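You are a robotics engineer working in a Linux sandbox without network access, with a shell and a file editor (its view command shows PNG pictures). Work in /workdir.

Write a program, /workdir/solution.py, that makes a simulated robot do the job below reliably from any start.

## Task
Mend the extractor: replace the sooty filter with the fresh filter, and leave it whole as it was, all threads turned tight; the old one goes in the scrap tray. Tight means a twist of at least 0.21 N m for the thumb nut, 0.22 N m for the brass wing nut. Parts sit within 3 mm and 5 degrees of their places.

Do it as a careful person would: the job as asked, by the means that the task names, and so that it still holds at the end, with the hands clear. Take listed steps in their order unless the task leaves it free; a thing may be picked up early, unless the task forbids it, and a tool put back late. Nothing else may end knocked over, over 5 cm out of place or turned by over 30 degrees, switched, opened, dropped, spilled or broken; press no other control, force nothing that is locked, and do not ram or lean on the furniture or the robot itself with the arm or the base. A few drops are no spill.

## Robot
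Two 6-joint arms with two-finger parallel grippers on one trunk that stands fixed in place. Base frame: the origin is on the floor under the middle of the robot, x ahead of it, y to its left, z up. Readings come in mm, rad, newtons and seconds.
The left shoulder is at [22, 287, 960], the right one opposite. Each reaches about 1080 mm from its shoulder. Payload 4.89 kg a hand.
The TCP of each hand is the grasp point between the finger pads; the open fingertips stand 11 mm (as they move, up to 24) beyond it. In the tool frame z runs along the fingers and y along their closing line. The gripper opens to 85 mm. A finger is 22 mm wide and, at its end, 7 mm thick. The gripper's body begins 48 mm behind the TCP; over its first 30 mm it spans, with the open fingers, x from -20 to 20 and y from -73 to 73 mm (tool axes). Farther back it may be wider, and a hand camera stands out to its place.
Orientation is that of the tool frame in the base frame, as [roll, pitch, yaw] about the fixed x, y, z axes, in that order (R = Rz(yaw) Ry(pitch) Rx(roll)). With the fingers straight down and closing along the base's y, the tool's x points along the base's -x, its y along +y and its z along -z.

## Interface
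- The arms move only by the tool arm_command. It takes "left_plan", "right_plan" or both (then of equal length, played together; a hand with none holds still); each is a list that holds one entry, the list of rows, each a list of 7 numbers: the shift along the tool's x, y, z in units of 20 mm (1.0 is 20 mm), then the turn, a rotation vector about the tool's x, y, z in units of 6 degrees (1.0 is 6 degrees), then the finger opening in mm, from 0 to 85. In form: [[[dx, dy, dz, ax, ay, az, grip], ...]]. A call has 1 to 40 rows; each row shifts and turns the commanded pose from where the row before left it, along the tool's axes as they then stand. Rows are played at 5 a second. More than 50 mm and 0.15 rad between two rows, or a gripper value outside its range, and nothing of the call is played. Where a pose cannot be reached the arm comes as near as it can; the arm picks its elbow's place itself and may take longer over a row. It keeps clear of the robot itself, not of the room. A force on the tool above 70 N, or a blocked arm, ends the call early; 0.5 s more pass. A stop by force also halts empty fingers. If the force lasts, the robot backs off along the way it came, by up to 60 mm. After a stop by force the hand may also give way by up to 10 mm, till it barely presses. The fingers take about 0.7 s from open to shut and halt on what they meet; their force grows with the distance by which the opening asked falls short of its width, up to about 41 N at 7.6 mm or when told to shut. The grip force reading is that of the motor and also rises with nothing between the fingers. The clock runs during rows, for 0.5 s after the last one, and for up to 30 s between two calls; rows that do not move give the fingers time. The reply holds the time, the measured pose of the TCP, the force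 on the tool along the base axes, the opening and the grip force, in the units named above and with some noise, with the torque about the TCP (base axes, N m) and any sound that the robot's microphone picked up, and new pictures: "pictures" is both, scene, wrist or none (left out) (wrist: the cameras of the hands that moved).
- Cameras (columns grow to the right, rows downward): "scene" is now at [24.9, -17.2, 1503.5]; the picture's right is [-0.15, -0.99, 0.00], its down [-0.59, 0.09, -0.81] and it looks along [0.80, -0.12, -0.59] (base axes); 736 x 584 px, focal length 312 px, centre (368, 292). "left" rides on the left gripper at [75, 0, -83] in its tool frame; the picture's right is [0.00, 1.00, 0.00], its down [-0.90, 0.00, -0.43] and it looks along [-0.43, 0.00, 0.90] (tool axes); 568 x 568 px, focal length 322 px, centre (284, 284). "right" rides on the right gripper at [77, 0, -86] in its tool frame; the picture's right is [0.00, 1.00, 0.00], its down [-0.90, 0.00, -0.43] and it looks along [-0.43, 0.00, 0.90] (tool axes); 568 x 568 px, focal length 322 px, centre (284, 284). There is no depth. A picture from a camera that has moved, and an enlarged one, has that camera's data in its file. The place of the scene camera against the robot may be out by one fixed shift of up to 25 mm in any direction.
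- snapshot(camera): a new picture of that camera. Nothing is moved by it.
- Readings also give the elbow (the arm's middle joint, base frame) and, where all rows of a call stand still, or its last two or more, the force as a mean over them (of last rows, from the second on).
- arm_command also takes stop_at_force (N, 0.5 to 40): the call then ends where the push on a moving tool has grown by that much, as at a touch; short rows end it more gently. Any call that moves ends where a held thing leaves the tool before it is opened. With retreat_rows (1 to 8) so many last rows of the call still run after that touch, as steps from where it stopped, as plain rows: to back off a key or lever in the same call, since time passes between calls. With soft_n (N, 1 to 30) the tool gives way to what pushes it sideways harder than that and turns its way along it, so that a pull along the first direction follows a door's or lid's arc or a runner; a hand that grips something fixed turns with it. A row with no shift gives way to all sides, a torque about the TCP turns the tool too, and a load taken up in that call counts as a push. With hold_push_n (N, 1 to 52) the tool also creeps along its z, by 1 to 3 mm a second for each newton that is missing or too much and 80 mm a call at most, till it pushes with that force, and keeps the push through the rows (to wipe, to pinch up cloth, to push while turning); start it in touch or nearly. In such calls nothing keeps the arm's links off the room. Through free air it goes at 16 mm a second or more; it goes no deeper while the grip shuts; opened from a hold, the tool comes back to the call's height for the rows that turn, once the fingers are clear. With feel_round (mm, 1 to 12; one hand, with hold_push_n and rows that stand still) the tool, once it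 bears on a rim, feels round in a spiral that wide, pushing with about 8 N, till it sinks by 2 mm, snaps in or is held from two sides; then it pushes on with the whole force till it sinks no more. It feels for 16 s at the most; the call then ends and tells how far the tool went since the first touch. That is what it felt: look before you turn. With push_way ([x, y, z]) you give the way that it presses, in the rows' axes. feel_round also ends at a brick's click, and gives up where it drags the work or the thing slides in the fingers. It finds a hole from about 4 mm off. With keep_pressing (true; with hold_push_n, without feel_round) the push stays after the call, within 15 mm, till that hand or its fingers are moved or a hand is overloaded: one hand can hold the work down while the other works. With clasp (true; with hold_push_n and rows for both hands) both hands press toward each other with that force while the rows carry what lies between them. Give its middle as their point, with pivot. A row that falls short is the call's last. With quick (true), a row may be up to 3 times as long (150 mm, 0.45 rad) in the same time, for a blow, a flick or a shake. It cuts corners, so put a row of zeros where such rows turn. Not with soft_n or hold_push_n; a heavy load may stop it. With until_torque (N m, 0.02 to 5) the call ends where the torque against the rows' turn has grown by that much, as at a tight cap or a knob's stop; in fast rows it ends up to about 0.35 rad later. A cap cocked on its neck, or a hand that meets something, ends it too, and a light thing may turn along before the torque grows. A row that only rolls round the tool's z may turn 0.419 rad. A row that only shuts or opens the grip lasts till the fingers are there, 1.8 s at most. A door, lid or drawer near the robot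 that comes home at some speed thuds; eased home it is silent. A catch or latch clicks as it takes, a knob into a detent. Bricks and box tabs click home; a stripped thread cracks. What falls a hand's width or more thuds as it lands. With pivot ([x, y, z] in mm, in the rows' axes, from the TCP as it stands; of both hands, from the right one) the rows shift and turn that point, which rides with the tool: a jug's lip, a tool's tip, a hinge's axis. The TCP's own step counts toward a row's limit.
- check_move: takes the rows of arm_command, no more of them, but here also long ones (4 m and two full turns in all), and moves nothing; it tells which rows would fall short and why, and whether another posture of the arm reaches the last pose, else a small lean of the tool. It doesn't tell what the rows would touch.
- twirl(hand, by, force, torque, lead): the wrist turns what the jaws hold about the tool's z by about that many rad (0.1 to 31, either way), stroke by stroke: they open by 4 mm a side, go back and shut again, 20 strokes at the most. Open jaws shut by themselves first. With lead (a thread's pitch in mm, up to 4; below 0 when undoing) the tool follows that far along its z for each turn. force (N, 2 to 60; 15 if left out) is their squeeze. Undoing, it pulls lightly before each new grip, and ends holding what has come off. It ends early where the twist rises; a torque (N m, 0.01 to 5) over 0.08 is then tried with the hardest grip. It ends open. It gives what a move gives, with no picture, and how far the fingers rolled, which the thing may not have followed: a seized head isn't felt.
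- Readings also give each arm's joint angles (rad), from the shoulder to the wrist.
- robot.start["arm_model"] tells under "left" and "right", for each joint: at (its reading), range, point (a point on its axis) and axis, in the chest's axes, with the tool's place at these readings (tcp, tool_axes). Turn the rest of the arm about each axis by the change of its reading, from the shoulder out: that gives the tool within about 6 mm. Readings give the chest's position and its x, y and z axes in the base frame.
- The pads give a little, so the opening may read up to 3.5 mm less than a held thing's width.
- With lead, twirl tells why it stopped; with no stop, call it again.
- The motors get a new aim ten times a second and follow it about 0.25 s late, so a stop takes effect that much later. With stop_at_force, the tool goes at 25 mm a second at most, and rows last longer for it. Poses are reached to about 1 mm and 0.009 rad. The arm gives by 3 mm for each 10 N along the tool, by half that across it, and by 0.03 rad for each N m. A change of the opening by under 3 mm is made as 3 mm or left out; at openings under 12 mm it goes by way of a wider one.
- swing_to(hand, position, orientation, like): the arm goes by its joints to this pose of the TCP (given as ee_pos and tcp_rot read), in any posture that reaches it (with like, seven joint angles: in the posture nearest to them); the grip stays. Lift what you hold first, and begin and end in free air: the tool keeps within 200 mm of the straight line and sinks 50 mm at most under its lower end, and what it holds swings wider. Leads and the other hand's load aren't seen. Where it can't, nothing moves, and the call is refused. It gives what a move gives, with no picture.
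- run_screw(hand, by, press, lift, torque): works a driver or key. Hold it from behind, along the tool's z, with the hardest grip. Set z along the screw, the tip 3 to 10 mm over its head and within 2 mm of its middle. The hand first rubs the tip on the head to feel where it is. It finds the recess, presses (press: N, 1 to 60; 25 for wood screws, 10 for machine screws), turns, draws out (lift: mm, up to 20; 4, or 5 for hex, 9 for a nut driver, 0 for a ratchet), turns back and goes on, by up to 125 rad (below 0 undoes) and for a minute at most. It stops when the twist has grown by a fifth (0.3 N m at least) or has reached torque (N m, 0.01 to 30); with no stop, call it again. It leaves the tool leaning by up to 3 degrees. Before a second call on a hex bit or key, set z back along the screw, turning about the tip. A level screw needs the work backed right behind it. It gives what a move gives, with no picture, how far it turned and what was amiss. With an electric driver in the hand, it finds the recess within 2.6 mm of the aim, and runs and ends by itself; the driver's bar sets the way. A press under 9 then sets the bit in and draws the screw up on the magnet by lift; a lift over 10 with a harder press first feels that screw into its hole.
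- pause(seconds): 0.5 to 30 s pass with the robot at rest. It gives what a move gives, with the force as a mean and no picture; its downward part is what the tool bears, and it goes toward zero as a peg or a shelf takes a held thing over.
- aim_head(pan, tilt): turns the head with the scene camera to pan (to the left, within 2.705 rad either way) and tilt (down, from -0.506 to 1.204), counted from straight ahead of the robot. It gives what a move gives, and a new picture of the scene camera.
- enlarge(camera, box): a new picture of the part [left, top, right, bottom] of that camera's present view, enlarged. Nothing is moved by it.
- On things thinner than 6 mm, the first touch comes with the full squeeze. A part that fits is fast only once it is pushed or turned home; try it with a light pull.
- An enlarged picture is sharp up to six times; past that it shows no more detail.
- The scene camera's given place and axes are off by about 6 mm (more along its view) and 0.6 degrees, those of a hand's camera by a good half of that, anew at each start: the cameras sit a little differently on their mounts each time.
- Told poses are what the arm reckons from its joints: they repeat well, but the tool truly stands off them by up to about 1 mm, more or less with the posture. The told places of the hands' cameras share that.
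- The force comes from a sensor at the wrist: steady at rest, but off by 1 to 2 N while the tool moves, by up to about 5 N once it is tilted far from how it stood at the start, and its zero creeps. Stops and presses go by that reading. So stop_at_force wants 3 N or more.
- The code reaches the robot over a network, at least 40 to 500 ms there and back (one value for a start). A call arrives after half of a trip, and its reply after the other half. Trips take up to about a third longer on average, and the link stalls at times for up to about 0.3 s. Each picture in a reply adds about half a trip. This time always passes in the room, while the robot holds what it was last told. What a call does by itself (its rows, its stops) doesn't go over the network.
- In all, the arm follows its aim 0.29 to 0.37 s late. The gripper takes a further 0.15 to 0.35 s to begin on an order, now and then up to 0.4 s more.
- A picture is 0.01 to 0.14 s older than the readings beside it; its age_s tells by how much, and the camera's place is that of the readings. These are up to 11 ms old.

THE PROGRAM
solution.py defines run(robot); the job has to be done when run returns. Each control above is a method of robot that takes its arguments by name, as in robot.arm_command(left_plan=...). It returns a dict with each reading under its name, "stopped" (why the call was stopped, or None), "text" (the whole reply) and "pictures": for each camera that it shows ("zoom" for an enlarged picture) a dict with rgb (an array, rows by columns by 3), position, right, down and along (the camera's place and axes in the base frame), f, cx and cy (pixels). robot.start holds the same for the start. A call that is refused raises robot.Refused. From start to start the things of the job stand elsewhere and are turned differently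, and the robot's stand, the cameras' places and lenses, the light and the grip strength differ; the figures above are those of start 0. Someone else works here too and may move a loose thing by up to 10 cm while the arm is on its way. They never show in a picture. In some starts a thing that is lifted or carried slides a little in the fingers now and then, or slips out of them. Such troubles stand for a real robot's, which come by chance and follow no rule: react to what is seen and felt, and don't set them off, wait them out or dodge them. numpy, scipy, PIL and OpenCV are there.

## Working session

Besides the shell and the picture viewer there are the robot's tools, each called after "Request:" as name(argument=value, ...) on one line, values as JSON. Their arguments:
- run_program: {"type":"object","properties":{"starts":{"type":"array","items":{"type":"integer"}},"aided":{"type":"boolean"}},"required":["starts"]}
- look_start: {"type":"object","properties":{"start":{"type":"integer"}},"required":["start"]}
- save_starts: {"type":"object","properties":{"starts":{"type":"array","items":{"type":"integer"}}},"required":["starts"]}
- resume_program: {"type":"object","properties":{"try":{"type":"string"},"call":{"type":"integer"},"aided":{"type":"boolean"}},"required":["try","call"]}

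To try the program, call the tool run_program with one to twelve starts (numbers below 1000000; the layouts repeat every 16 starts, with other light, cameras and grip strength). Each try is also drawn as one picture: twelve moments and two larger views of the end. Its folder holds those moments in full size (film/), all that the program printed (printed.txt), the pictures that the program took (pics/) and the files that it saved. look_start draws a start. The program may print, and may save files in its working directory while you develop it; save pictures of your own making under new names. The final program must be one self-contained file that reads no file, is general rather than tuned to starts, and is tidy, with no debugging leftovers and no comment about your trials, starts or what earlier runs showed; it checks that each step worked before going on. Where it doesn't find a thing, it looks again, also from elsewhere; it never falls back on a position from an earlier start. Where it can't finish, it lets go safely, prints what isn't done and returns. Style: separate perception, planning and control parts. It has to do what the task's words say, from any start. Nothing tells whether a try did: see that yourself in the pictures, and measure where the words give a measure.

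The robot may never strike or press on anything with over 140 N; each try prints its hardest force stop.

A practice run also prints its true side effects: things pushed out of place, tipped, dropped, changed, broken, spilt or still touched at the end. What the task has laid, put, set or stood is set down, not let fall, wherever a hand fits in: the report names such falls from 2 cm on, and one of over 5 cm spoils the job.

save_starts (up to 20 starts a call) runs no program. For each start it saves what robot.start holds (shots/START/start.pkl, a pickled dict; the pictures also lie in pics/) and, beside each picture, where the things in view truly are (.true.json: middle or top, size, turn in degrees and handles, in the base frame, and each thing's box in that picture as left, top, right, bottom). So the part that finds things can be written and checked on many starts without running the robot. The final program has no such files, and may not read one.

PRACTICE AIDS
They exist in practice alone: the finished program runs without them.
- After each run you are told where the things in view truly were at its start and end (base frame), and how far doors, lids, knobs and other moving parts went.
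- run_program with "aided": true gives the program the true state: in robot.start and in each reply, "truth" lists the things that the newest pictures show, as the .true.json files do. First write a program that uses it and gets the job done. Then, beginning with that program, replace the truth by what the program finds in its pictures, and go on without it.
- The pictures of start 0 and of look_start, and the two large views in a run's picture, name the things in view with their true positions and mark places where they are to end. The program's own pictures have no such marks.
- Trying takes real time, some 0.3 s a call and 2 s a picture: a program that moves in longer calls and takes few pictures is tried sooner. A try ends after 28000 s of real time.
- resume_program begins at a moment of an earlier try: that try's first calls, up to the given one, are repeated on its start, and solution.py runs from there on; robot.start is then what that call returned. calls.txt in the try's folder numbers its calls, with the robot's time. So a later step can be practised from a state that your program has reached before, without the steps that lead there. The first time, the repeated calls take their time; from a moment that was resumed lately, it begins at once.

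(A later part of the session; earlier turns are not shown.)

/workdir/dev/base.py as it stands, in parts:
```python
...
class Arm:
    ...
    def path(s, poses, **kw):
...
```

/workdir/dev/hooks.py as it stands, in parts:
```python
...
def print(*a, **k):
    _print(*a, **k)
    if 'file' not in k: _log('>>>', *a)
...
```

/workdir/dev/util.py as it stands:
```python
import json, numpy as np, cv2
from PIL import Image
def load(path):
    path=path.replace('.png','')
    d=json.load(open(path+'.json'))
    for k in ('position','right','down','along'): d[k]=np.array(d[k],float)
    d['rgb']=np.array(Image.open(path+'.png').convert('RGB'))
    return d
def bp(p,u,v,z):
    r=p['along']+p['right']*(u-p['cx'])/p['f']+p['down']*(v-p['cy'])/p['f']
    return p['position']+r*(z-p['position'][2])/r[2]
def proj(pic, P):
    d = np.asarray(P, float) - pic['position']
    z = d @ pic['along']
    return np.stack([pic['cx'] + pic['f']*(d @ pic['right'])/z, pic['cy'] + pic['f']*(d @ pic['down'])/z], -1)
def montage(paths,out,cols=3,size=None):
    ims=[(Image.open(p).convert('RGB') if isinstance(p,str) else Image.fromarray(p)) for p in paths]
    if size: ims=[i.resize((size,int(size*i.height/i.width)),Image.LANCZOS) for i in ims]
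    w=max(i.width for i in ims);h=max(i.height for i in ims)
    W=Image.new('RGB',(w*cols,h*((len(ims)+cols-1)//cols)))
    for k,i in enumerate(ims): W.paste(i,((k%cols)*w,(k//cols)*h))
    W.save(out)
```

Request:
run_program(starts=[400,401,402,403,404,405,406,407,408,409,410,411], aided=false)

```text
start 400: the program ran to its end; ended at 1765 s after 741 calls; force stops 0; side effects: none; picture: runs/049_start400/film.png
truly, at the start (base frame, mm): fresh filter middle [609.0, -179.0, 942.0], turned 86.0 degrees; intake cowl middle [698.0, -38.0, 1062.0], turned -45.0 degrees; brass wing nut middle [639.0, 21.0, 990.0], turned -45.0 degrees; brass wing nut middle [757.0, -96.0, 990.0], turned -45.0 degrees; fume scrap top [546.0, 114.0, 904.0], turned -45.0 degrees; scrap tray middle [546.0, 114.0, 915.0], turned -45.0 degrees
truly, at the end (base frame, mm): fresh filter middle [698.0, -39.0, 1018.0], turned 86.0 degrees; intake cowl middle [697.0, -37.0, 1062.0], turned -45.0 degrees; brass wing nut middle [639.0, 21.0, 990.0], turned -37.0 degrees; brass wing nut middle [756.0, -97.0, 990.0], turned -151.0 degrees; sooty filter middle [547.0, 117.0, 946.0], turned -30.0 degrees; fume scrap top [546.0, 114.0, 904.0], turned -45.0 degrees
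truly, parts that move: left workbench drawer slides from 0 (shut) to 415 (open) mm: 0 at the start, 0 to 0 on the way, 0 at the end
The thumb nut is tight: it bore 0.37 N m.
The left wing nut is tight: it bore 0.41 N m.
The right wing nut is tight: it bore 0.52 N m.
The filter is replaced and the extractor is closed.

start 401: the program ran to its end; ended at 2545 s after 1117 calls; force stops 0; side effects: none; picture: runs/049_start401/film.png
truly, at the start (base frame, mm): fresh filter middle [642.0, -129.0, 942.0], turned -119.0 degrees; intake cowl middle [698.0, 33.0, 1062.0], turned -45.0 degrees; brass wing nut middle [639.0, 92.0, 990.0], turned -45.0 degrees; brass wing nut middle [757.0, -26.0, 990.0], turned -45.0 degrees; fume scrap top [546.0, 185.0, 904.0], turned -45.0 degrees; scrap tray middle [546.0, 185.0, 915.0], turned -45.0 degrees; extractor housing middle [698.0, 33.0, 995.0], turned -45.0 degrees
truly, at the end (base frame, mm): fresh filter middle [697.0, 33.0, 1018.0], turned -105.0 degrees; intake cowl middle [697.0, 33.0, 1062.0], turned -45.0 degrees; brass wing nut middle [639.0, 92.0, 990.0], turned -34.0 degrees; brass wing nut middle [757.0, -97.0, 910.0], turned 174.0 degrees; sooty filter middle [546.0, 186.0, 946.0], turned -49.0 degrees; fume scrap top [546.0, 185.0, 904.0], turned -45.0 degrees
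truly, parts that move: left workbench drawer slides from 0 (shut) to 415 (open) mm: 0 at the start, 0 to 0 on the way, 0 at the end; right workbench drawer slides from 0 (shut) to 415 (open) mm: 0 at the start, 0 to 0 on the way, 0 at the end
Trying again: the right wing nut slipped out of the fingers.
Trying again: no hand could take the right wing nut straight to its place.
Trying again: no hand could take the right wing nut straight to its place.
The thumb nut is tight: it bore 0.37 N m.
The left wing nut is tight: it bore 0.46 N m.
Trying again: the right wing nut slipped out of the fingers.
Trying again: the right wing nut is not found again where it was seen.
Trying again: the right wing nut is not found again where it was seen.
Trying again: the right wing nut is not found again where it was seen.
Trying again: the right wing nut is not found again where it was seen.
Trying again: the right wing nut is not found again where it was seen.
Trying again: the right wing nut is not found again where it was seen.
Trying again: the right wing nut is not found again where it was seen.
Trying again: the right wing nut is not found again where it was seen.
Stopped: the right wing nut is not found again where it was seen. Not done: tighten the right wing nut.

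start 402: the program ran to its end; ended at 1717 s after 710 calls; force stops 0; side effects: none; picture: runs/049_start402/film.png
truly, at the start (base frame, mm): fresh filter middle [526.0, -155.0, 942.0], turned 43.0 degrees; intake cowl middle [627.0, 33.0, 1062.0], turned -45.0 degrees; brass wing nut middle [569.0, 92.0, 990.0], turned -45.0 degrees; brass wing nut middle [686.0, -26.0, 990.0], turned -45.0 degrees; fume scrap top [475.0, 185.0, 904.0], turned -45.0 degrees; scrap tray middle [475.0, 185.0, 915.0], turned -45.0 degrees; leaflet middle [715.0, 326.0, 1020.0], turned -45.0 degrees; extractor housing middle [627.0, 33.0, 995.0], turned -45.0 degrees
truly, at the end (base frame, mm): fresh filter middle [626.0, 32.0, 1018.0], turned 57.0 degrees; intake cowl middle [626.0, 33.0, 1062.0], turned -45.0 degrees; brass wing nut middle [568.0, 92.0, 990.0], turned -39.0 degrees; brass wing nut middle [685.0, -26.0, 990.0], turned -46.0 degrees; sooty filter middle [475.0, 184.0, 946.0], turned -31.0 degrees; fume scrap top [475.0, 185.0, 904.0], turned -45.0 degrees
truly, parts that move: left workbench drawer slides from 0 (shut) to 415 (open) mm: 0 at the start, 0 to 0 on the way, 0 at the end
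The thumb nut is tight: it bore 0.39 N m.
The left wing nut is tight: it bore 0.42 N m.
The right wing nut is tight: it bore 0.43 N m.
The filter is replaced and the extractor is closed.

start 403: the program ran to its end; ended at 2246 s after 1058 calls; force stops 0; side effects: none; picture: runs/049_start403/film.png
truly, at the start (base frame, mm): fresh filter middle [813.0, -158.0, 942.0], turned -70.0 degrees; intake cowl middle [769.0, 33.0, 1062.0], turned -45.0 degrees; brass wing nut middle [710.0, 92.0, 990.0], turned -45.0 degrees; brass wing nut middle [827.0, -26.0, 990.0], turned -45.0 degrees; fume scrap top [617.0, 185.0, 904.0], turned -45.0 degrees
truly, at the end (base frame, mm): intake cowl middle [767.0, 31.0, 1062.0], turned -46.0 degrees; brass wing nut middle [710.0, 91.0, 990.0], turned -36.0 degrees; brass wing nut middle [824.0, -29.0, 990.0], turned 91.0 degrees; sooty filter middle [615.0, 184.0, 946.0], turned -46.0 degrees; fume scrap top [617.0, 185.0, 904.0], turned -45.0 degrees
truly, parts that move: left workbench drawer slides from 0 (shut) to 415 (open) mm: 0 at the start, 0 to 0 on the way, 0 at the end
The thumb nut is tight: it bore 0.39 N m.
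The left wing nut is tight: it bore 0.41 N m.
The right wing nut is tight: it bore 0.39 N m.
The filter is replaced and the extractor is closed.

start 404: the program ran to its end; ended at 2456 s after 1068 calls; force stops 0; side effects: none; picture: runs/049_start404/film.png
truly, at the start (base frame, mm): fresh filter middle [680.0, -147.0, 942.0], turned 133.0 degrees; intake cowl middle [769.0, 33.0, 1062.0], turned -45.0 degrees; brass wing nut middle [710.0, 92.0, 990.0], turned -45.0 degrees; brass wing nut middle [827.0, -26.0, 990.0], turned -45.0 degrees; fume scrap top [617.0, 185.0, 904.0], turned -45.0 degrees
truly, at the end (base frame, mm): fresh filter middle [767.0, 31.0, 1018.0], turned 145.0 degrees; intake cowl middle [766.0, 31.0, 1062.0], turned -47.0 degrees; brass wing nut middle [710.0, 91.0, 990.0], turned -52.0 degrees; brass wing nut middle [824.0, -30.0, 990.0], turned 87.0 degrees; sooty filter middle [615.0, 185.0, 946.0], turned -47.0 degrees; fume scrap top [617.0, 185.0, 904.0], turned -45.0 degrees
truly, parts that move: left workbench drawer slides from 0 (shut) to 415 (open) mm: 0 at the start, 0 to 0 on the way, 0 at the end
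The thumb nut is tight: it bore 0.41 N m.
The left wing nut is tight: it bore 0.40 N m.
The right wing nut is tight: it bore 0.41 N m.
The filter is replaced and the extractor is closed.

start 405: the program ran to its end; ended at 1769 s after 795 calls; force stops 0; side effects: none; picture: runs/049_start405/film.png
truly, at the start (base frame, mm): fresh filter middle [539.0, -130.0, 942.0], turned -59.0 degrees; intake cowl middle [698.0, -38.0, 1062.0], turned -45.0 degrees; brass wing nut middle [639.0, 21.0, 990.0], turned -45.0 degrees; brass wing nut middle [757.0, -96.0, 990.0], turned -45.0 degrees; fume scrap top [571.0, 92.0, 904.0], turned 137.0 degrees; scrap tray middle [571.0, 92.0, 915.0], turned 137.0 degrees; extractor housing middle [698.0, -38.0, 995.0], turned -45.0 degrees
truly, at the end (base frame, mm): fresh filter middle [698.0, -37.0, 1018.0], turned -62.0 degrees; intake cowl middle [697.0, -37.0, 1062.0], turned -46.0 degrees; brass wing nut middle [639.0, 21.0, 990.0], turned -41.0 degrees; brass wing nut middle [756.0, -97.0, 990.0], turned -150.0 degrees; sooty filter middle [571.0, 92.0, 946.0], turned -28.0 degrees; fume scrap top [571.0, 92.0, 904.0], turned 137.0 degrees
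truly, parts that move: left workbench drawer slides from 0 (shut) to 415 (open) mm: 0 at the start, 0 to 0 on the way, 0 at the end
The thumb nut is tight: it bore 0.42 N m.
Trying again: the left wing nut slipped out of the fingers.
Trying again: the left wing nut slipped out of the fingers.
Trying again: the grip on the left wing nut failed.
Trying again: the left wing nut slipped out of the fingers.
The left wing nut is tight: it bore 0.44 N m.
The right wing nut is tight: it bore 0.42 N m.
The filter is replaced and the extractor is closed.

start 406: the program ran to its end; ended at 1765 s after 761 calls; force stops 0; side effects: none; picture: runs/049_start406/film.png
truly, at the start (base frame, mm): fresh filter middle [641.0, -198.0, 942.0], turned -143.0 degrees; intake cowl middle [698.0, -38.0, 1062.0], turned -45.0 degrees; brass wing nut middle [639.0, 21.0, 990.0], turned -45.0 degrees; brass wing nut middle [757.0, -96.0, 990.0], turned -45.0 degrees; fume scrap top [546.0, 114.0, 904.0], turned -45.0 degrees; scrap tray middle [546.0, 114.0, 915.0], turned -45.0 degrees; extractor housing middle [698.0, -38.0, 995.0], turned -45.0 degrees
truly, at the end (base frame, mm): fresh filter middle [697.0, -38.0, 1018.0], turned -144.0 degrees; intake cowl middle [699.0, -38.0, 1062.0], turned -45.0 degrees; brass wing nut middle [639.0, 21.0, 990.0], turned -31.0 degrees; brass wing nut middle [756.0, -96.0, 990.0], turned -39.0 degrees; sooty filter middle [546.0, 113.0, 946.0], turned -30.0 degrees; fume scrap top [546.0, 114.0, 904.0], turned -45.0 degrees
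truly, parts that move: left workbench drawer slides from 0 (shut) to 415 (open) mm: 0 at the start, 0 to 0 on the way, 0 at the end
The thumb nut is tight: it bore 0.37 N m.
The left wing nut is tight: it bore 0.39 N m.
The right wing nut is tight: it bore 0.40 N m.
The filter is replaced and the extractor is closed.

start 407: the program ran to its end; ended at 2269 s after 915 calls; force stops 0; side effects: none; picture: runs/049_start407/film.png
truly, at the start (base frame, mm): fresh filter middle [742.0, -46.0, 942.0], turned -119.0 degrees; intake cowl middle [769.0, 104.0, 1062.0], turned -45.0 degrees; brass wing nut middle [710.0, 163.0, 990.0], turned -45.0 degrees; brass wing nut middle [827.0, 45.0, 990.0], turned -45.0 degrees; fume scrap top [617.0, 256.0, 904.0], turned -45.0 degrees
truly, at the end (base frame, mm): fresh filter middle [767.0, 103.0, 1018.0], turned -104.0 degrees; intake cowl middle [767.0, 103.0, 1062.0], turned -46.0 degrees; brass wing nut middle [710.0, 162.0, 990.0], turned 146.0 degrees; brass wing nut middle [826.0, 43.0, 990.0], turned 89.0 degrees; sooty filter middle [618.0, 259.0, 946.0], turned -31.0 degrees; fume scrap top [617.0, 256.0, 904.0], turned -45.0 degrees
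truly, parts that move: left workbench drawer slides from 0 (shut) to 415 (open) mm: 0 at the start, 0 to 0 on the way, 0 at the end
Trying again: the cowl slipped out of the fingers.
The thumb nut is tight: it bore 0.38 N m.
The left wing nut is tight: it bore 0.46 N m.
The right wing nut is tight: it bore 0.42 N m.
The filter is replaced and the extractor is closed.

start 408: the program ran to its end; ended at 1743 s after 750 calls; force stops 0; side effects: none; picture: runs/049_start408/film.png
truly, at the start (base frame, mm): fresh filter middle [684.0, -301.0, 942.0], turned -83.0 degrees; intake cowl middle [698.0, -38.0, 1062.0], turned -45.0 degrees; brass wing nut middle [639.0, 21.0, 990.0], turned -45.0 degrees; brass wing nut middle [757.0, -96.0, 990.0], turned -45.0 degrees; fume scrap top [546.0, 114.0, 904.0], turned -45.0 degrees; scrap tray middle [546.0, 114.0, 915.0], turned -45.0 degrees; extractor housing middle [698.0, -38.0, 995.0], turned -45.0 degrees; leaflet middle [785.0, 255.0, 1020.0], turned -45.0 degrees
truly, at the end (base frame, mm): fresh filter middle [698.0, -39.0, 1018.0], turned -68.0 degrees; intake cowl middle [698.0, -39.0, 1062.0], turned -45.0 degrees; brass wing nut middle [639.0, 21.0, 990.0], turned -36.0 degrees; brass wing nut middle [756.0, -97.0, 990.0], turned -34.0 degrees; sooty filter middle [545.0, 115.0, 946.0], turned -27.0 degrees; fume scrap top [546.0, 114.0, 904.0], turned -45.0 degrees
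truly, parts that move: left workbench drawer slides from 0 (shut) to 415 (open) mm: 0 at the start, 0 to 0 on the way, 0 at the end
The thumb nut is tight: it bore 0.36 N m.
The left wing nut is tight: it bore 0.48 N m.
The right wing nut is tight: it bore 0.41 N m.
The filter is replaced and the extractor is closed.

start 409: the program ran to its end; ended at 1684 s after 708 calls; force stops 0; side effects: none; picture: runs/049_start409/film.png
truly, at the start (base frame, mm): fresh filter middle [763.0, -89.0, 942.0], turned 179.0 degrees; intake cowl middle [627.0, 33.0, 1062.0], turned -45.0 degrees; brass wing nut middle [569.0, 92.0, 990.0], turned -45.0 degrees; brass wing nut middle [686.0, -26.0, 990.0], turned -45.0 degrees; fume scrap top [475.0, 185.0, 904.0], turned -45.0 degrees; scrap tray middle [475.0, 185.0, 915.0], turned -45.0 degrees; leaflet middle [715.0, 326.0, 1020.0], turned -45.0 degrees; extractor housing middle [627.0, 33.0, 995.0], turned -45.0 degrees
truly, at the end (base frame, mm): intake cowl middle [626.0, 32.0, 1062.0], turned -45.0 degrees; brass wing nut middle [568.0, 91.0, 990.0], turned -33.0 degrees; brass wing nut middle [685.0, -26.0, 990.0], turned -39.0 degrees; sooty filter middle [476.0, 184.0, 946.0], turned -30.0 degrees; fume scrap top [475.0, 185.0, 904.0], turned -45.0 degrees
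truly, parts that move: left workbench drawer slides from 0 (shut) to 415 (open) mm: 0 at the start, 0 to 0 on the way, 0 at the end
The thumb nut is tight: it bore 0.40 N m.
The left wing nut is tight: it bore 0.43 N m.
The right wing nut is tight: it bore 0.45 N m.
The filter is replaced and the extractor is closed.

start 410: the program ran to its end; ended at 2105 s after 779 calls; force stops 0; side effects: none; picture: runs/049_start410/film.png
truly, at the start (base frame, mm): fresh filter middle [574.0, -89.0, 942.0], turned 145.0 degrees; intake cowl middle [663.0, -2.0, 1062.0], turned -45.0 degrees; brass wing nut middle [604.0, 57.0, 990.0], turned -45.0 degrees; brass wing nut middle [721.0, -61.0, 990.0], turned -45.0 degrees; fume scrap top [511.0, 150.0, 904.0], turned -45.0 degrees; scrap tray middle [511.0, 150.0, 915.0], turned -45.0 degrees; leaflet middle [737.0, 283.0, 1020.0], turned -45.0 degrees; extractor housing middle [663.0, -2.0, 995.0], turned -45.0 degrees
truly, at the end (base frame, mm): fresh filter middle [663.0, -1.0, 1018.0], turned 159.0 degrees; intake cowl middle [662.0, -2.0, 1062.0], turned -45.0 degrees; brass wing nut middle [604.0, 57.0, 990.0], turned -33.0 degrees; brass wing nut middle [720.0, -61.0, 990.0], turned -38.0 degrees; sooty filter middle [510.0, 149.0, 946.0], turned -31.0 degrees; fume scrap top [511.0, 150.0, 904.0], turned -45.0 degrees
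truly, parts that move: left workbench drawer slides from 0 (shut) to 415 (open) mm: 0 at the start, 0 to 0 on the way, 0 at the end
The thumb nut is tight: it bore 0.37 N m.
The left wing nut is tight: it bore 0.41 N m.
Trying again: the right wing nut slipped out of the fingers.
Trying again: no hand could take the right wing nut straight to its place.
Trying again: no hand could take the right wing nut straight to its place.
The right wing nut is tight: it bore 0.42 N m.
The filter is replaced and the extractor is closed.

start 411: the program ran to its end; ended at 2216 s after 1013 calls; force stops 0; side effects: none; picture: runs/049_start411/film.png
truly, at the start (base frame, mm): fresh filter middle [838.0, -161.0, 942.0], turned -118.0 degrees; intake cowl middle [769.0, 33.0, 1062.0], turned -45.0 degrees; brass wing nut middle [710.0, 92.0, 990.0], turned -45.0 degrees; brass wing nut middle [827.0, -25.0, 990.0], turned -45.0 degrees; fume scrap top [617.0, 185.0, 904.0], turned -45.0 degrees; scrap tray middle [617.0, 185.0, 915.0], turned -45.0 degrees
truly, at the end (base frame, mm): fresh filter middle [769.0, 33.0, 1018.0], turned -104.0 degrees; intake cowl middle [769.0, 33.0, 1062.0], turned -46.0 degrees; brass wing nut middle [710.0, 91.0, 990.0], turned -28.0 degrees; brass wing nut middle [827.0, -28.0, 990.0], turned 91.0 degrees; sooty filter middle [618.0, 187.0, 946.0], turned -46.0 degrees; fume scrap top [617.0, 185.0, 904.0], turned -45.0 degrees
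truly, parts that move: left workbench drawer slides from 0 (shut) to 415 (open) mm: 0 at the start, 0 to 0 on the way, 0 at the end
The thumb nut is tight: it bore 0.37 N m.
The left wing nut is tight: it bore 0.45 N m.
The right wing nut is tight: it bore 0.48 N m.
The filter is replaced and the extractor is closed.
```

```bash
cd /workdir; wc -l runs/049_start401/calls.txt; grep -n "left the tool\|slip" runs/049_start401/calls.txt | head; sed -n 660,760p runs/049_start401/calls.txt | cut -c1-200; ls runs/049_start401/pics | wc -l
```

```text
1117 runs/049_start401/calls.txt
660 1620.2 s enlarge
661 1622.3 s arm_command
662 1624.3 s arm_command
663 1626.9 s arm_command
664 1634.0 s arm_command
665 1636.2 s arm_command
666 1636.4 s enlarge
667 1641.8 s enlarge
668 1660.9 s arm_command
669 1662.3 s arm_command
670 1662.5 s enlarge
671 1664.7 s arm_command
672 1667.4 s arm_command
673 1667.5 s enlarge
674 1670.1 s arm_command
675 1674.4 s arm_command
676 1674.6 s enlarge
677 1676.7 s arm_command
678 1679.3 s arm_command
679 1679.5 s enlarge
680 1681.8 s arm_command
681 1685.7 s arm_command
682 1685.9 s enlarge
683 1688.2 s arm_command
684 1690.8 s arm_command
685 1690.9 s enlarge
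686 1693.4 s arm_command
687 1697.7 s arm_command
688 1697.9 s enlarge
689 1700.2 s arm_command
690 1702.8 s arm_command
691 1702.9 s enlarge
692 1705.3 s arm_command
693 1709.7 s arm_command
694 1709.9 s enlarge
695 1712.1 s arm_command
696 1714.8 s arm_command
697 1715.0 s enlarge
698 1717.4 s arm_command
699 1721.8 s arm_command
700 1722.0 s enlarge
701 1724.2 s arm_command
702 1726.8 s arm_command
703 1727.0 s enlarge
704 1729.4 s arm_command
705 1733.5 s arm_command
706 1733.6 s enlarge
707 1735.8 s arm_command
708 1738.5 s arm_command
709 1738.7 s enlarge
710 1741.1 s arm_command
711 1745.3 s arm_command
712 1745.5 s enlarge
713 1747.6 s arm_command
714 1750.2 s arm_command
715 1750.4 s enlarge
716 1752.8 s arm_command
717 1754.2 s arm_command
718 1756.2 s arm_command
719 1763.4 s arm_command
720 1763.6 s enlarge
721 1765.9 s arm_command
722 1768.5 s arm_command
723 1768.7 s enlarge
724 1771.1 s arm_command
725 1775.6 s arm_command
726 1775.8 s enlarge
727 1778.0 s arm_command
728 1780.6 s arm_command
729 1780.8 s enlarge
730 1783.3 s arm_command
731 1787.5 s arm_command
732 1787.6 s enlarge
733 1789.7 s arm_command
734 1792.3 s arm_command
735 1792.5 s enlarge
736 1794.8 s arm_command
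737 1798.4 s arm_command
738 1798.6 s enlarge
739 1800.7 s arm_command
740 1803.3 s arm_command
741 1803.5 s enlarge
742 1805.8 s arm_command
743 1809.9 s arm_command
744 1810.1 s enlarge
745 1812.4 s arm_command
746 1815.0 s arm_command
747 1815.2 s enlarge
748 1817.7 s arm_command
749 1821.2 s arm_command
750 1821.4 s enlarge
751 1823.5 s arm_command
752 1826.1 s arm_command
753 1826.3 s enlarge
754 1828.7 s arm_command
755 1833.2 s arm_command
756 1833.4 s enlarge
757 1835.6 s arm_command
758 1838.2 s arm_command
759 1838.5 s enlarge
760 1840.8 s arm_command
600
```

View /workdir/runs/049_start401/film.png

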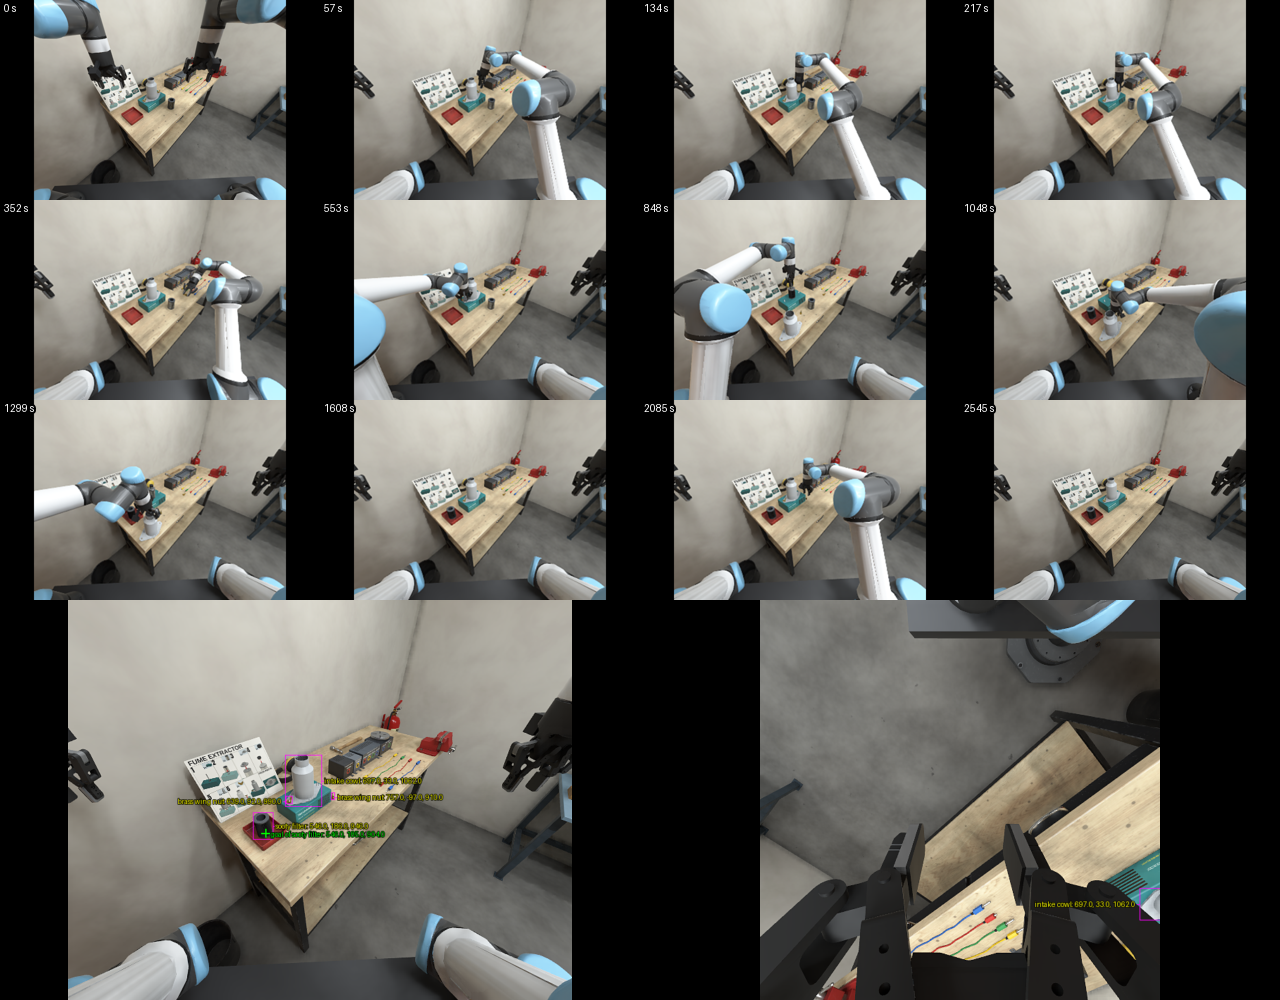

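```bash
cd /workdir; ls runs/049_start401/pics | tail -5; sed -n 870,960p runs/049_start401/calls.txt | cut -c1-200 | paste - - - ; cat dev/mkresume.py; cat dev/hooks.py | head -150
```

```text
993_zoom.png
996_zoom.json
996_zoom.png
999_zoom.json
999_zoom.png
870 2050.3 s enlarge	871 2052.3 s arm_command	872 2055.0 s arm_command
873 2055.2 s enlarge	874 2057.7 s arm_command	875 2061.3 s arm_command
876 2061.4 s enlarge	877 2063.5 s arm_command	878 2066.2 s arm_command
879 2066.4 s enlarge	880 2068.8 s arm_command	881 2072.8 s arm_command
882 2073.0 s enlarge	883 2075.2 s arm_command	884 2077.8 s arm_command
885 2078.0 s enlarge	886 2080.5 s arm_command	887 2084.9 s arm_command
888 2085.1 s enlarge	889 2087.2 s arm_command	890 2089.8 s arm_command
891 2090.0 s enlarge	892 2092.4 s arm_command	893 2096.6 s arm_command
894 2096.8 s enlarge	895 2098.9 s arm_command	896 2101.5 s arm_command
897 2101.7 s enlarge	898 2104.1 s arm_command	899 2108.3 s arm_command
900 2108.5 s enlarge	901 2110.8 s arm_command	902 2113.4 s arm_command
903 2113.6 s enlarge	904 2116.1 s arm_command	905 2120.2 s arm_command
906 2120.4 s enlarge	907 2122.7 s arm_command	908 2125.3 s arm_command
909 2125.5 s enlarge	910 2127.8 s arm_command	911 2131.9 s arm_command
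912 2132.2 s enlarge	913 2134.3 s arm_command	914 2136.9 s arm_command
915 2137.1 s enlarge	916 2139.6 s arm_command	917 2141.0 s arm_command
918 2143.0 s arm_command	919 2149.8 s arm_command	920 2150.0 s enlarge
921 2152.2 s arm_command	922 2154.8 s arm_command	923 2155.0 s enlarge
924 2157.4 s arm_command	925 2161.4 s arm_command	926 2161.6 s enlarge
927 2163.7 s arm_command	928 2166.3 s arm_command	929 2166.5 s enlarge
930 2168.9 s arm_command	931 2173.0 s arm_command	932 2173.2 s enlarge
933 2175.5 s arm_command	934 2178.1 s arm_command	935 2178.3 s enlarge
936 2180.7 s arm_command	937 2184.6 s arm_command	938 2184.8 s enlarge
939 2187.0 s arm_command	940 2189.6 s arm_command	941 2189.8 s enlarge
942 2192.3 s arm_command	943 2196.7 s arm_command	944 2196.9 s enlarge
945 2199.1 s arm_command	946 2201.7 s arm_command	947 2201.9 s enlarge
948 2204.3 s arm_command	949 2208.7 s arm_command	950 2208.9 s enlarge
951 2211.0 s arm_command	952 2213.7 s arm_command	953 2213.8 s enlarge
954 2216.2 s arm_command	955 2220.5 s arm_command	956 2220.7 s enlarge
957 2222.7 s arm_command	958 2225.4 s arm_command	959 2225.6 s enlarge
960 2227.9 s arm_command		
import sys,pickle,base64,zlib
run,call,skip=sys.argv[1],sys.argv[2],int(sys.argv[3])
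b=base64.b64encode(zlib.compress(open(f'/workdir/runs/{run}/state_{call}.pkl','rb').read())).decode()
open('/tmp/resume.py','w').write(f'''
import base64 as _b64, zlib as _zl
_ST=_pickle.loads(_zl.decompress(_b64.b64decode("{b}")))
_init=Job.__init__
def _jinit(s,robot):
    st=dict(robot.pause(seconds=0.5)); st['pictures']={{c:robot.snapshot(camera=c)['pictures'][c] for c in('left','right','scene')}}
    robot.start=st; _init(s,robot)
Job.__init__=_jinit
def _survey(s):
    h=s.hands; w=s.world=h.world=World(_ST['housing']); w.tray=Body(TRAY,_ST['tray'])
    w.bench=Bench.__new__(Bench); w.bench.rooms=_ST['rooms']; w.bench.frame=_ST['frame']
    for p,v in zip(w.parts,_ST['parts']): p.pose,p.state,p.raised,p.twist=v
    for k,a in h.arms.items():
        _,a.opening,a.last_opening,name,load,a.camera.mount,a.camera.shift=_ST['arms'][k]
        if name: a.part=[p for p in w.parts if p.name==name][0]; a.load=Body(a.part.shape,load)
    h.scene.mount,h.scene.shift=_ST['scene']
    if w.cowl.state=='seated' and w.new_filter.state=='loose': s.reserved=[Body(COWL,parking_goals(w,w.cowl).poses[0])]
    h.recover()
Job.survey=_survey
_ps=Job.plan_steps
Job.plan_steps=lambda s:_ps(s)[{skip}:]
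''')


# ---- development hooks (not part of the final program) ----
import time as _time, pickle as _pickle, traceback as _tb, sys as _sys
np.set_printoptions(precision=1, suppress=True, linewidth=200)
_S = dict(clock=0, truth=[], calls=0, pics=0, t0=_time.time())
_NAMES = {id(HOUSING): ('extractor housing', 95.5), id(CLOSED_EXTRACTOR): ('intake cowl', 162), id(COWL): ('intake cowl', 86), id(FILTER): ('filter', 42.5),
          id(LID): ('filter lid', 8), id(THUMB_NUT): ('thumb nut', 9), id(WING_NUT): ('brass wing nut', 10.5), id(TRAY): ('scrap tray', 15)}
_LOG = open('log.txt', 'w')
def _log(*a): print('%6.1f #%d' % (_S['clock'], _S['calls']), *a, file=_LOG, flush=True)
_print = print
def print(*a, **k):
    _print(*a, **k)
    if 'file' not in k: _log('>>>', *a)
def _d(T): return '%s y%.0f t%.0f' % (T[:3, 3].round(1), yaw_of(T) / DEG, tilt_of(T) / DEG)
def _t(T): return '%s h%.0f l%.0f' % (T[:3, 3].round(1), head_of(T) / DEG % 360, np.degrees(np.arcsin(-T[2, 0])))
def _err(shape, T):
    if id(shape) not in _NAMES: return ''
    name, h = _NAMES[id(shape)]
    c = apply(T, (0, 0, h))
    os_ = [o for o in _S['truth'] if o['name'].endswith(name) and 'centre' in o]
    if not os_: return 'no truth'
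    o = min(os_, key=lambda o: np.linalg.norm(o['centre'] - c))
    return 'ERR %s yaw %.0f truetilt %s' % (c - o['centre'], 0 if shape.is_round else wrap(yaw_of(T) - o['yaw'] * DEG, np.pi) / DEG, o['tilt'])
class _Robot:
    def __init__(s, r): s.r = r; s.start = r.start; s.Refused = r.Refused
    def __getattr__(s, name):
        f = getattr(s.r, name)
        def g(**k):
            rep = f(**k); _S['calls'] += 1; _S['clock'] = rep.get('clock', _S['clock'])
            if rep.get('pictures'):
                _S['pics'] += 1
                t = rep.get('truth', []); _S['truth'] = t['things'] if isinstance(t, dict) else t
            for l in rep['text'].split('\n'):
                if 'heard' in l or 'short' in l: _log('   !!', l[:150])
            if rep.get('stopped') and not ('stop_at_force' in k or 'until_torque' in k) or 'left the tool' in str(rep.get('stopped')): _log('   !! stopped', rep['stopped'][:150])
            return rep
        return g
_search = search
def search(shape, guesses, view, radius, doubt, others=()):
    r = _search(shape, guesses, view, radius, doubt, others)
    caller = (_sys._getframe(1).f_code.co_name + '<' + _sys._getframe(2).f_code.co_name).replace('<genexpr><look_at_load', 'load')
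    line_ = '%s %s p%d sup %.2f %s %s' % (caller, _NAMES.get(id(shape), ('pads',))[0], _S['pics'], r.support, _d(r.pose), _err(shape, r.pose))
    if 'wings' in caller: _S['wing'] = 'p%d sup %.2f y%.0f z%.1f %s' % (_S['pics'], r.support, yaw_of(r.pose) / DEG, r.pose[2, 3], _err(shape, r.pose))
    elif caller.startswith('hunt_fallen') and 'point' in _sys._getframe(1).f_locals: _S.setdefault('rests', []).append('%.2f' % r.support)
    elif not caller.startswith('hunt') or 'rough' in _sys._getframe(1).f_locals: _log('  ', line_)
    _S.setdefault('fits', []).append(dict(call=_S['calls'], caller=caller, name=_NAMES.get(id(shape), ('pads',))[0], camera=view.camera, hand=None if view.hand is None else view.hand.pose, guesses=guesses, pose=r.pose, support=r.support,
                                          others=[(_NAMES.get(id(o.shape), ('?',))[0], o.pose) for o in others], truth=_S['truth'], radius=radius, doubt=doubt, width=_S.get('width')))
    return r
def _wrap(cls, name, before=None, after=None):
    f = getattr(cls, name)
    def g(*a, **k):
        if before: before(*a, **k)
        r = f(*a, **k)
        if after: after(r, *a, **k)
        return r
    setattr(cls, name, g)
_wrap(Camera, 'view', lambda s, *a: _S.update(width=s.arm.width if s.arm else None))
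_wrap(Hands, 'travel', None, lambda r, s, arm, T, *a: _log('travel', arm.side, _t(T), 'off %.1f' % gap_between(arm.pose, T)))
_wrap(Arm, 'lower', None, lambda r, s, T, *a: _log('lower -> %.1f' % r, 'lat', (s.pose - T)[:2, 3], 'w', s.width))
_wrap(Arm, 'feel_in', lambda s, *a: _S.update(p=s.pose), lambda r, s, *a: _log('FEEL moved', (s.pose - _S['p'])[:3, 3], 'w', s.width))
def _step(s, step, p):
    _log('===', step.__name__, p.name, 'real %.0f' % (_time.time() - _S['t0']))
_wrap(Job, 'insist', _step)
def _dump(s):
    w = s.world; _S['dumps'] = _S.get('dumps', 0) + 1
    _pickle.dump(dict(housing=w.housing.pose, tray=w.tray.pose, rooms=w.bench.rooms, frame=w.bench.frame, parts=[(p.pose, p.state, p.raised, p.twist) for p in w.parts],
        arms={k: (a.pose, a.opening, a.last_opening, a.part and a.part.name, a.load and a.load.pose, a.camera.mount, a.camera.shift) for k, a in s.arms.items()}, scene=(s.scene.mount, s.scene.shift)), open('state_%d.pkl' % _S['calls'], 'wb'))
_wrap(Job, 'insist', lambda s, *a: _dump(s.hands))
_wrap(Hands, 'recover', _dump)
_wrap(Turner, '__init__', lambda s, w, arm, nut, W: _log('window', W.side, 'start %.0f W %.0f' % (W.start / DEG, W.width / DEG), _t(arm.pose)))
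_wrap(Turner, 'stroke', None, lambda r, s, *a: _log('  stroke h%.1f a%.0f w%.1f' % (s.nut.raised, s.angle / DEG, s.arm.width), 'RES' * int(s.resists), 'F', s.effort()[0], 'tw %.2f' % s.effort()[1], 'piv', s.pivot, 'st', s.stalls, _S.pop('wing', '')))
_wrap(Turner, 'nip', lambda s, *a: _S.update(nips=[]), lambda r, s, *a: _log('    nips', *_S.pop('nips'), '-> %.2f' % s.nut.twist))
_wrap(Turner, 'swing', None, lambda r, s, *a, **k: _S['nips'].append('%.0f:%.0f' % (s.angle / DEG, 100 * s.effort()[1])) if 'nips' in _S else None)
_wrap(Turner, 'comes_off', None, lambda r, s: _log('  pull', r))
def _truth_of(p):
    name = _NAMES[id(p.shape)][0]; c = p.middle
    os_ = [o for o in _S['truth'] if o['name'].endswith(name if p.shape is not FILTER else p.name) and 'centre' in o]
    o = min(os_, key=lambda o: np.linalg.norm(o['centre'] - c), default=None)
    return 'none' if o is None else 'true %s tilt %s' % (np.array(o['centre']) - c, o['tilt'])
_wrap(Hands, 'locate', None, lambda r, s, p, arm: _log('LOCATED', p.name, p.state, 'p%d' % _S['pics'], _d(p.pose), 'ab', apply(inverse(s.world.housing.pose), p.middle).round(), _truth_of(p), *_S.pop('rests', [])))
_run = run
def run(robot):
    try: _run(_Robot(robot))
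    except Exception as e: _tb.print_exc(file=_LOG); print('CRASH', repr(e), _tb.extract_tb(e.__traceback__)[-1][1:3])
    _pickle.dump(_S.get('fits'), open('fits.pkl', 'wb'))
    print('END real %.0f pics %d' % (_time.time() - _S['t0'], _S['pics']))
_wrap(Arm, 'play', lambda s, *a, **k: _S.update(q=s.pose), lambda r, s, *a, **k: _log('  press', (s.pose - _S['q'])[:3, 3], s.force) if k.get('hold_push_n') == 9 else None)
```

```bash
cd /workdir; sed -n 960,1117p runs/049_start401/calls.txt | cut -c1-200 | paste - - - - | sed 's/arm_command/cmd/g'; ls runs/049_start401/pics | grep png | sed 's/_.*//' | sort -n | tail -70 | tr '\n' ' '
```

```text
960 2227.9 s cmd	961 2232.1 s cmd	962 2232.2 s enlarge	963 2234.3 s cmd
964 2236.9 s cmd	965 2237.1 s enlarge	966 2239.5 s cmd	967 2240.9 s cmd
968 2242.9 s cmd	969 2249.4 s cmd	970 2249.6 s enlarge	971 2251.9 s cmd
972 2254.6 s cmd	973 2254.8 s enlarge	974 2257.2 s cmd	975 2261.2 s cmd
976 2261.4 s enlarge	977 2263.5 s cmd	978 2266.1 s cmd	979 2266.3 s enlarge
980 2268.7 s cmd	981 2272.5 s cmd	982 2272.7 s enlarge	983 2275.0 s cmd
984 2277.6 s cmd	985 2277.8 s enlarge	986 2280.2 s cmd	987 2284.2 s cmd
988 2284.4 s enlarge	989 2286.4 s cmd	990 2289.1 s cmd	991 2289.3 s enlarge
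992 2291.7 s cmd	993 2295.9 s cmd	994 2296.1 s enlarge	995 2298.0 s cmd
996 2300.6 s cmd	997 2300.8 s enlarge	998 2303.2 s cmd	999 2307.0 s cmd
1000 2307.2 s enlarge	1001 2309.2 s cmd	1002 2311.8 s cmd	1003 2312.0 s enlarge
1004 2314.2 s cmd	1005 2318.7 s cmd	1006 2318.9 s enlarge	1007 2320.9 s cmd
1008 2323.5 s cmd	1009 2323.8 s enlarge	1010 2326.1 s cmd	1011 2330.4 s cmd
1012 2330.5 s enlarge	1013 2332.6 s cmd	1014 2335.2 s cmd	1015 2335.4 s enlarge
1016 2337.7 s cmd	1017 2339.2 s cmd	1018 2341.2 s cmd	1019 2347.4 s cmd
1020 2347.6 s enlarge	1021 2350.0 s cmd	1022 2352.6 s cmd	1023 2352.8 s enlarge
1024 2355.1 s cmd	1025 2359.2 s cmd	1026 2359.3 s enlarge	1027 2361.5 s cmd
1028 2364.1 s cmd	1029 2364.2 s enlarge	1030 2366.7 s cmd	1031 2370.9 s cmd
1032 2371.1 s enlarge	1033 2373.1 s cmd	1034 2375.7 s cmd	1035 2375.9 s enlarge
1036 2378.3 s cmd	1037 2382.4 s cmd	1038 2382.7 s enlarge	1039 2384.9 s cmd
1040 2387.5 s cmd	1041 2387.7 s enlarge	1042 2390.1 s cmd	1043 2394.6 s cmd
1044 2394.8 s enlarge	1045 2397.0 s cmd	1046 2399.6 s cmd	1047 2399.8 s enlarge
1048 2402.0 s cmd	1049 2406.2 s cmd	1050 2406.4 s enlarge	1051 2408.7 s cmd
1052 2411.3 s cmd	1053 2411.5 s enlarge	1054 2413.9 s cmd	1055 2417.9 s cmd
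1056 2418.1 s enlarge	1057 2420.4 s cmd	1058 2423.0 s cmd	1059 2423.2 s enlarge
1060 2425.6 s cmd	1061 2429.9 s cmd	1062 2430.1 s enlarge	1063 2432.3 s cmd
1064 2434.9 s cmd	1065 2435.1 s enlarge	1066 2437.5 s cmd	1067 2438.9 s cmd
1068 2441.0 s cmd	1069 2447.8 s cmd	1070 2448.0 s enlarge	1071 2450.2 s cmd
1072 2452.8 s cmd	1073 2453.0 s enlarge	1074 2455.4 s cmd	1075 2459.6 s cmd
1076 2459.8 s enlarge	1077 2462.0 s cmd	1078 2464.6 s cmd	1079 2464.8 s enlarge
1080 2467.1 s cmd	1081 2471.7 s cmd	1082 2471.9 s enlarge	1083 2474.1 s cmd
1084 2476.7 s cmd	1085 2476.9 s enlarge	1086 2479.3 s cmd	1087 2483.5 s cmd
1088 2483.7 s enlarge	1089 2486.0 s cmd	1090 2488.6 s cmd	1091 2488.8 s enlarge
1092 2491.2 s cmd	1093 2495.4 s cmd	1094 2495.6 s enlarge	1095 2497.6 s cmd
1096 2500.2 s cmd	1097 2500.4 s enlarge	1098 2502.8 s cmd	1099 2507.1 s cmd
1100 2507.3 s enlarge	1101 2509.6 s cmd	1102 2512.2 s cmd	1103 2512.5 s enlarge
1104 2514.9 s cmd	1105 2519.2 s cmd	1106 2519.3 s enlarge	1107 2521.6 s cmd
1108 2524.2 s cmd	1109 2524.4 s enlarge	1110 2526.8 s cmd	1111 2531.0 s cmd
1112 2531.1 s enlarge	1113 2533.1 s cmd	1114 2535.7 s cmd	1115 2535.9 s enlarge
1116 2538.3 s cmd	1117 2545.0 s cmd		
967 970 973 976 979 982 987 990 993 996 999 1002 1005 1008 1012 1015 1018 1021 1024 1027 1030 1033 1038 1041 1044 1047 1050 1053 1056 1059 1062 1065 1068 1071 1075 1078 1081 1084 1089 1092 1095 1098 1101 1104 1107 1110 1113 1116 1119 1122 1125 1128 1131 1134 1140 1143 1146 1149 1152 1155 1158 1161 1164 1167 1170 1173 1176 1179 1182 1185 
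```

```bash
cd /workdir; python - <<'EOF'
import sys; sys.path.insert(0,'dev')
from lib import *
import glob
ns=sorted(int(os.path.basename(f).split('_')[0]) for f in glob.glob('runs/049_start401/pics/*.png'))
print(ns[:5],len(ns))
sel=[1164,1167,1170,1173,1176,1179]
ims=[cv2.resize(cv2.imread(glob.glob(f'runs/049_start401/pics/{n}_*.png')[0]),(420,420)) for n in sel]
cv2.imwrite('/tmp/a.png',np.vstack([np.hstack(ims[:3]),np.hstack(ims[3:])]))
print(open(glob.glob('runs/049_start401/pics/1179_*.json')[0]).read())
EOF
```

```text
[0, 0, 0, 4, 5] 300
{"position": [703.8, -45.6, 1011.9], "right": [0.6976, 0.7165, 0.0022], "down": [0.6452, -0.6295, 0.4329], "along": [0.3116, -0.3006, -0.9014], "f": 1375.2, "cx": 260.5, "cy": 55.5, "age_s": 0.019}
```

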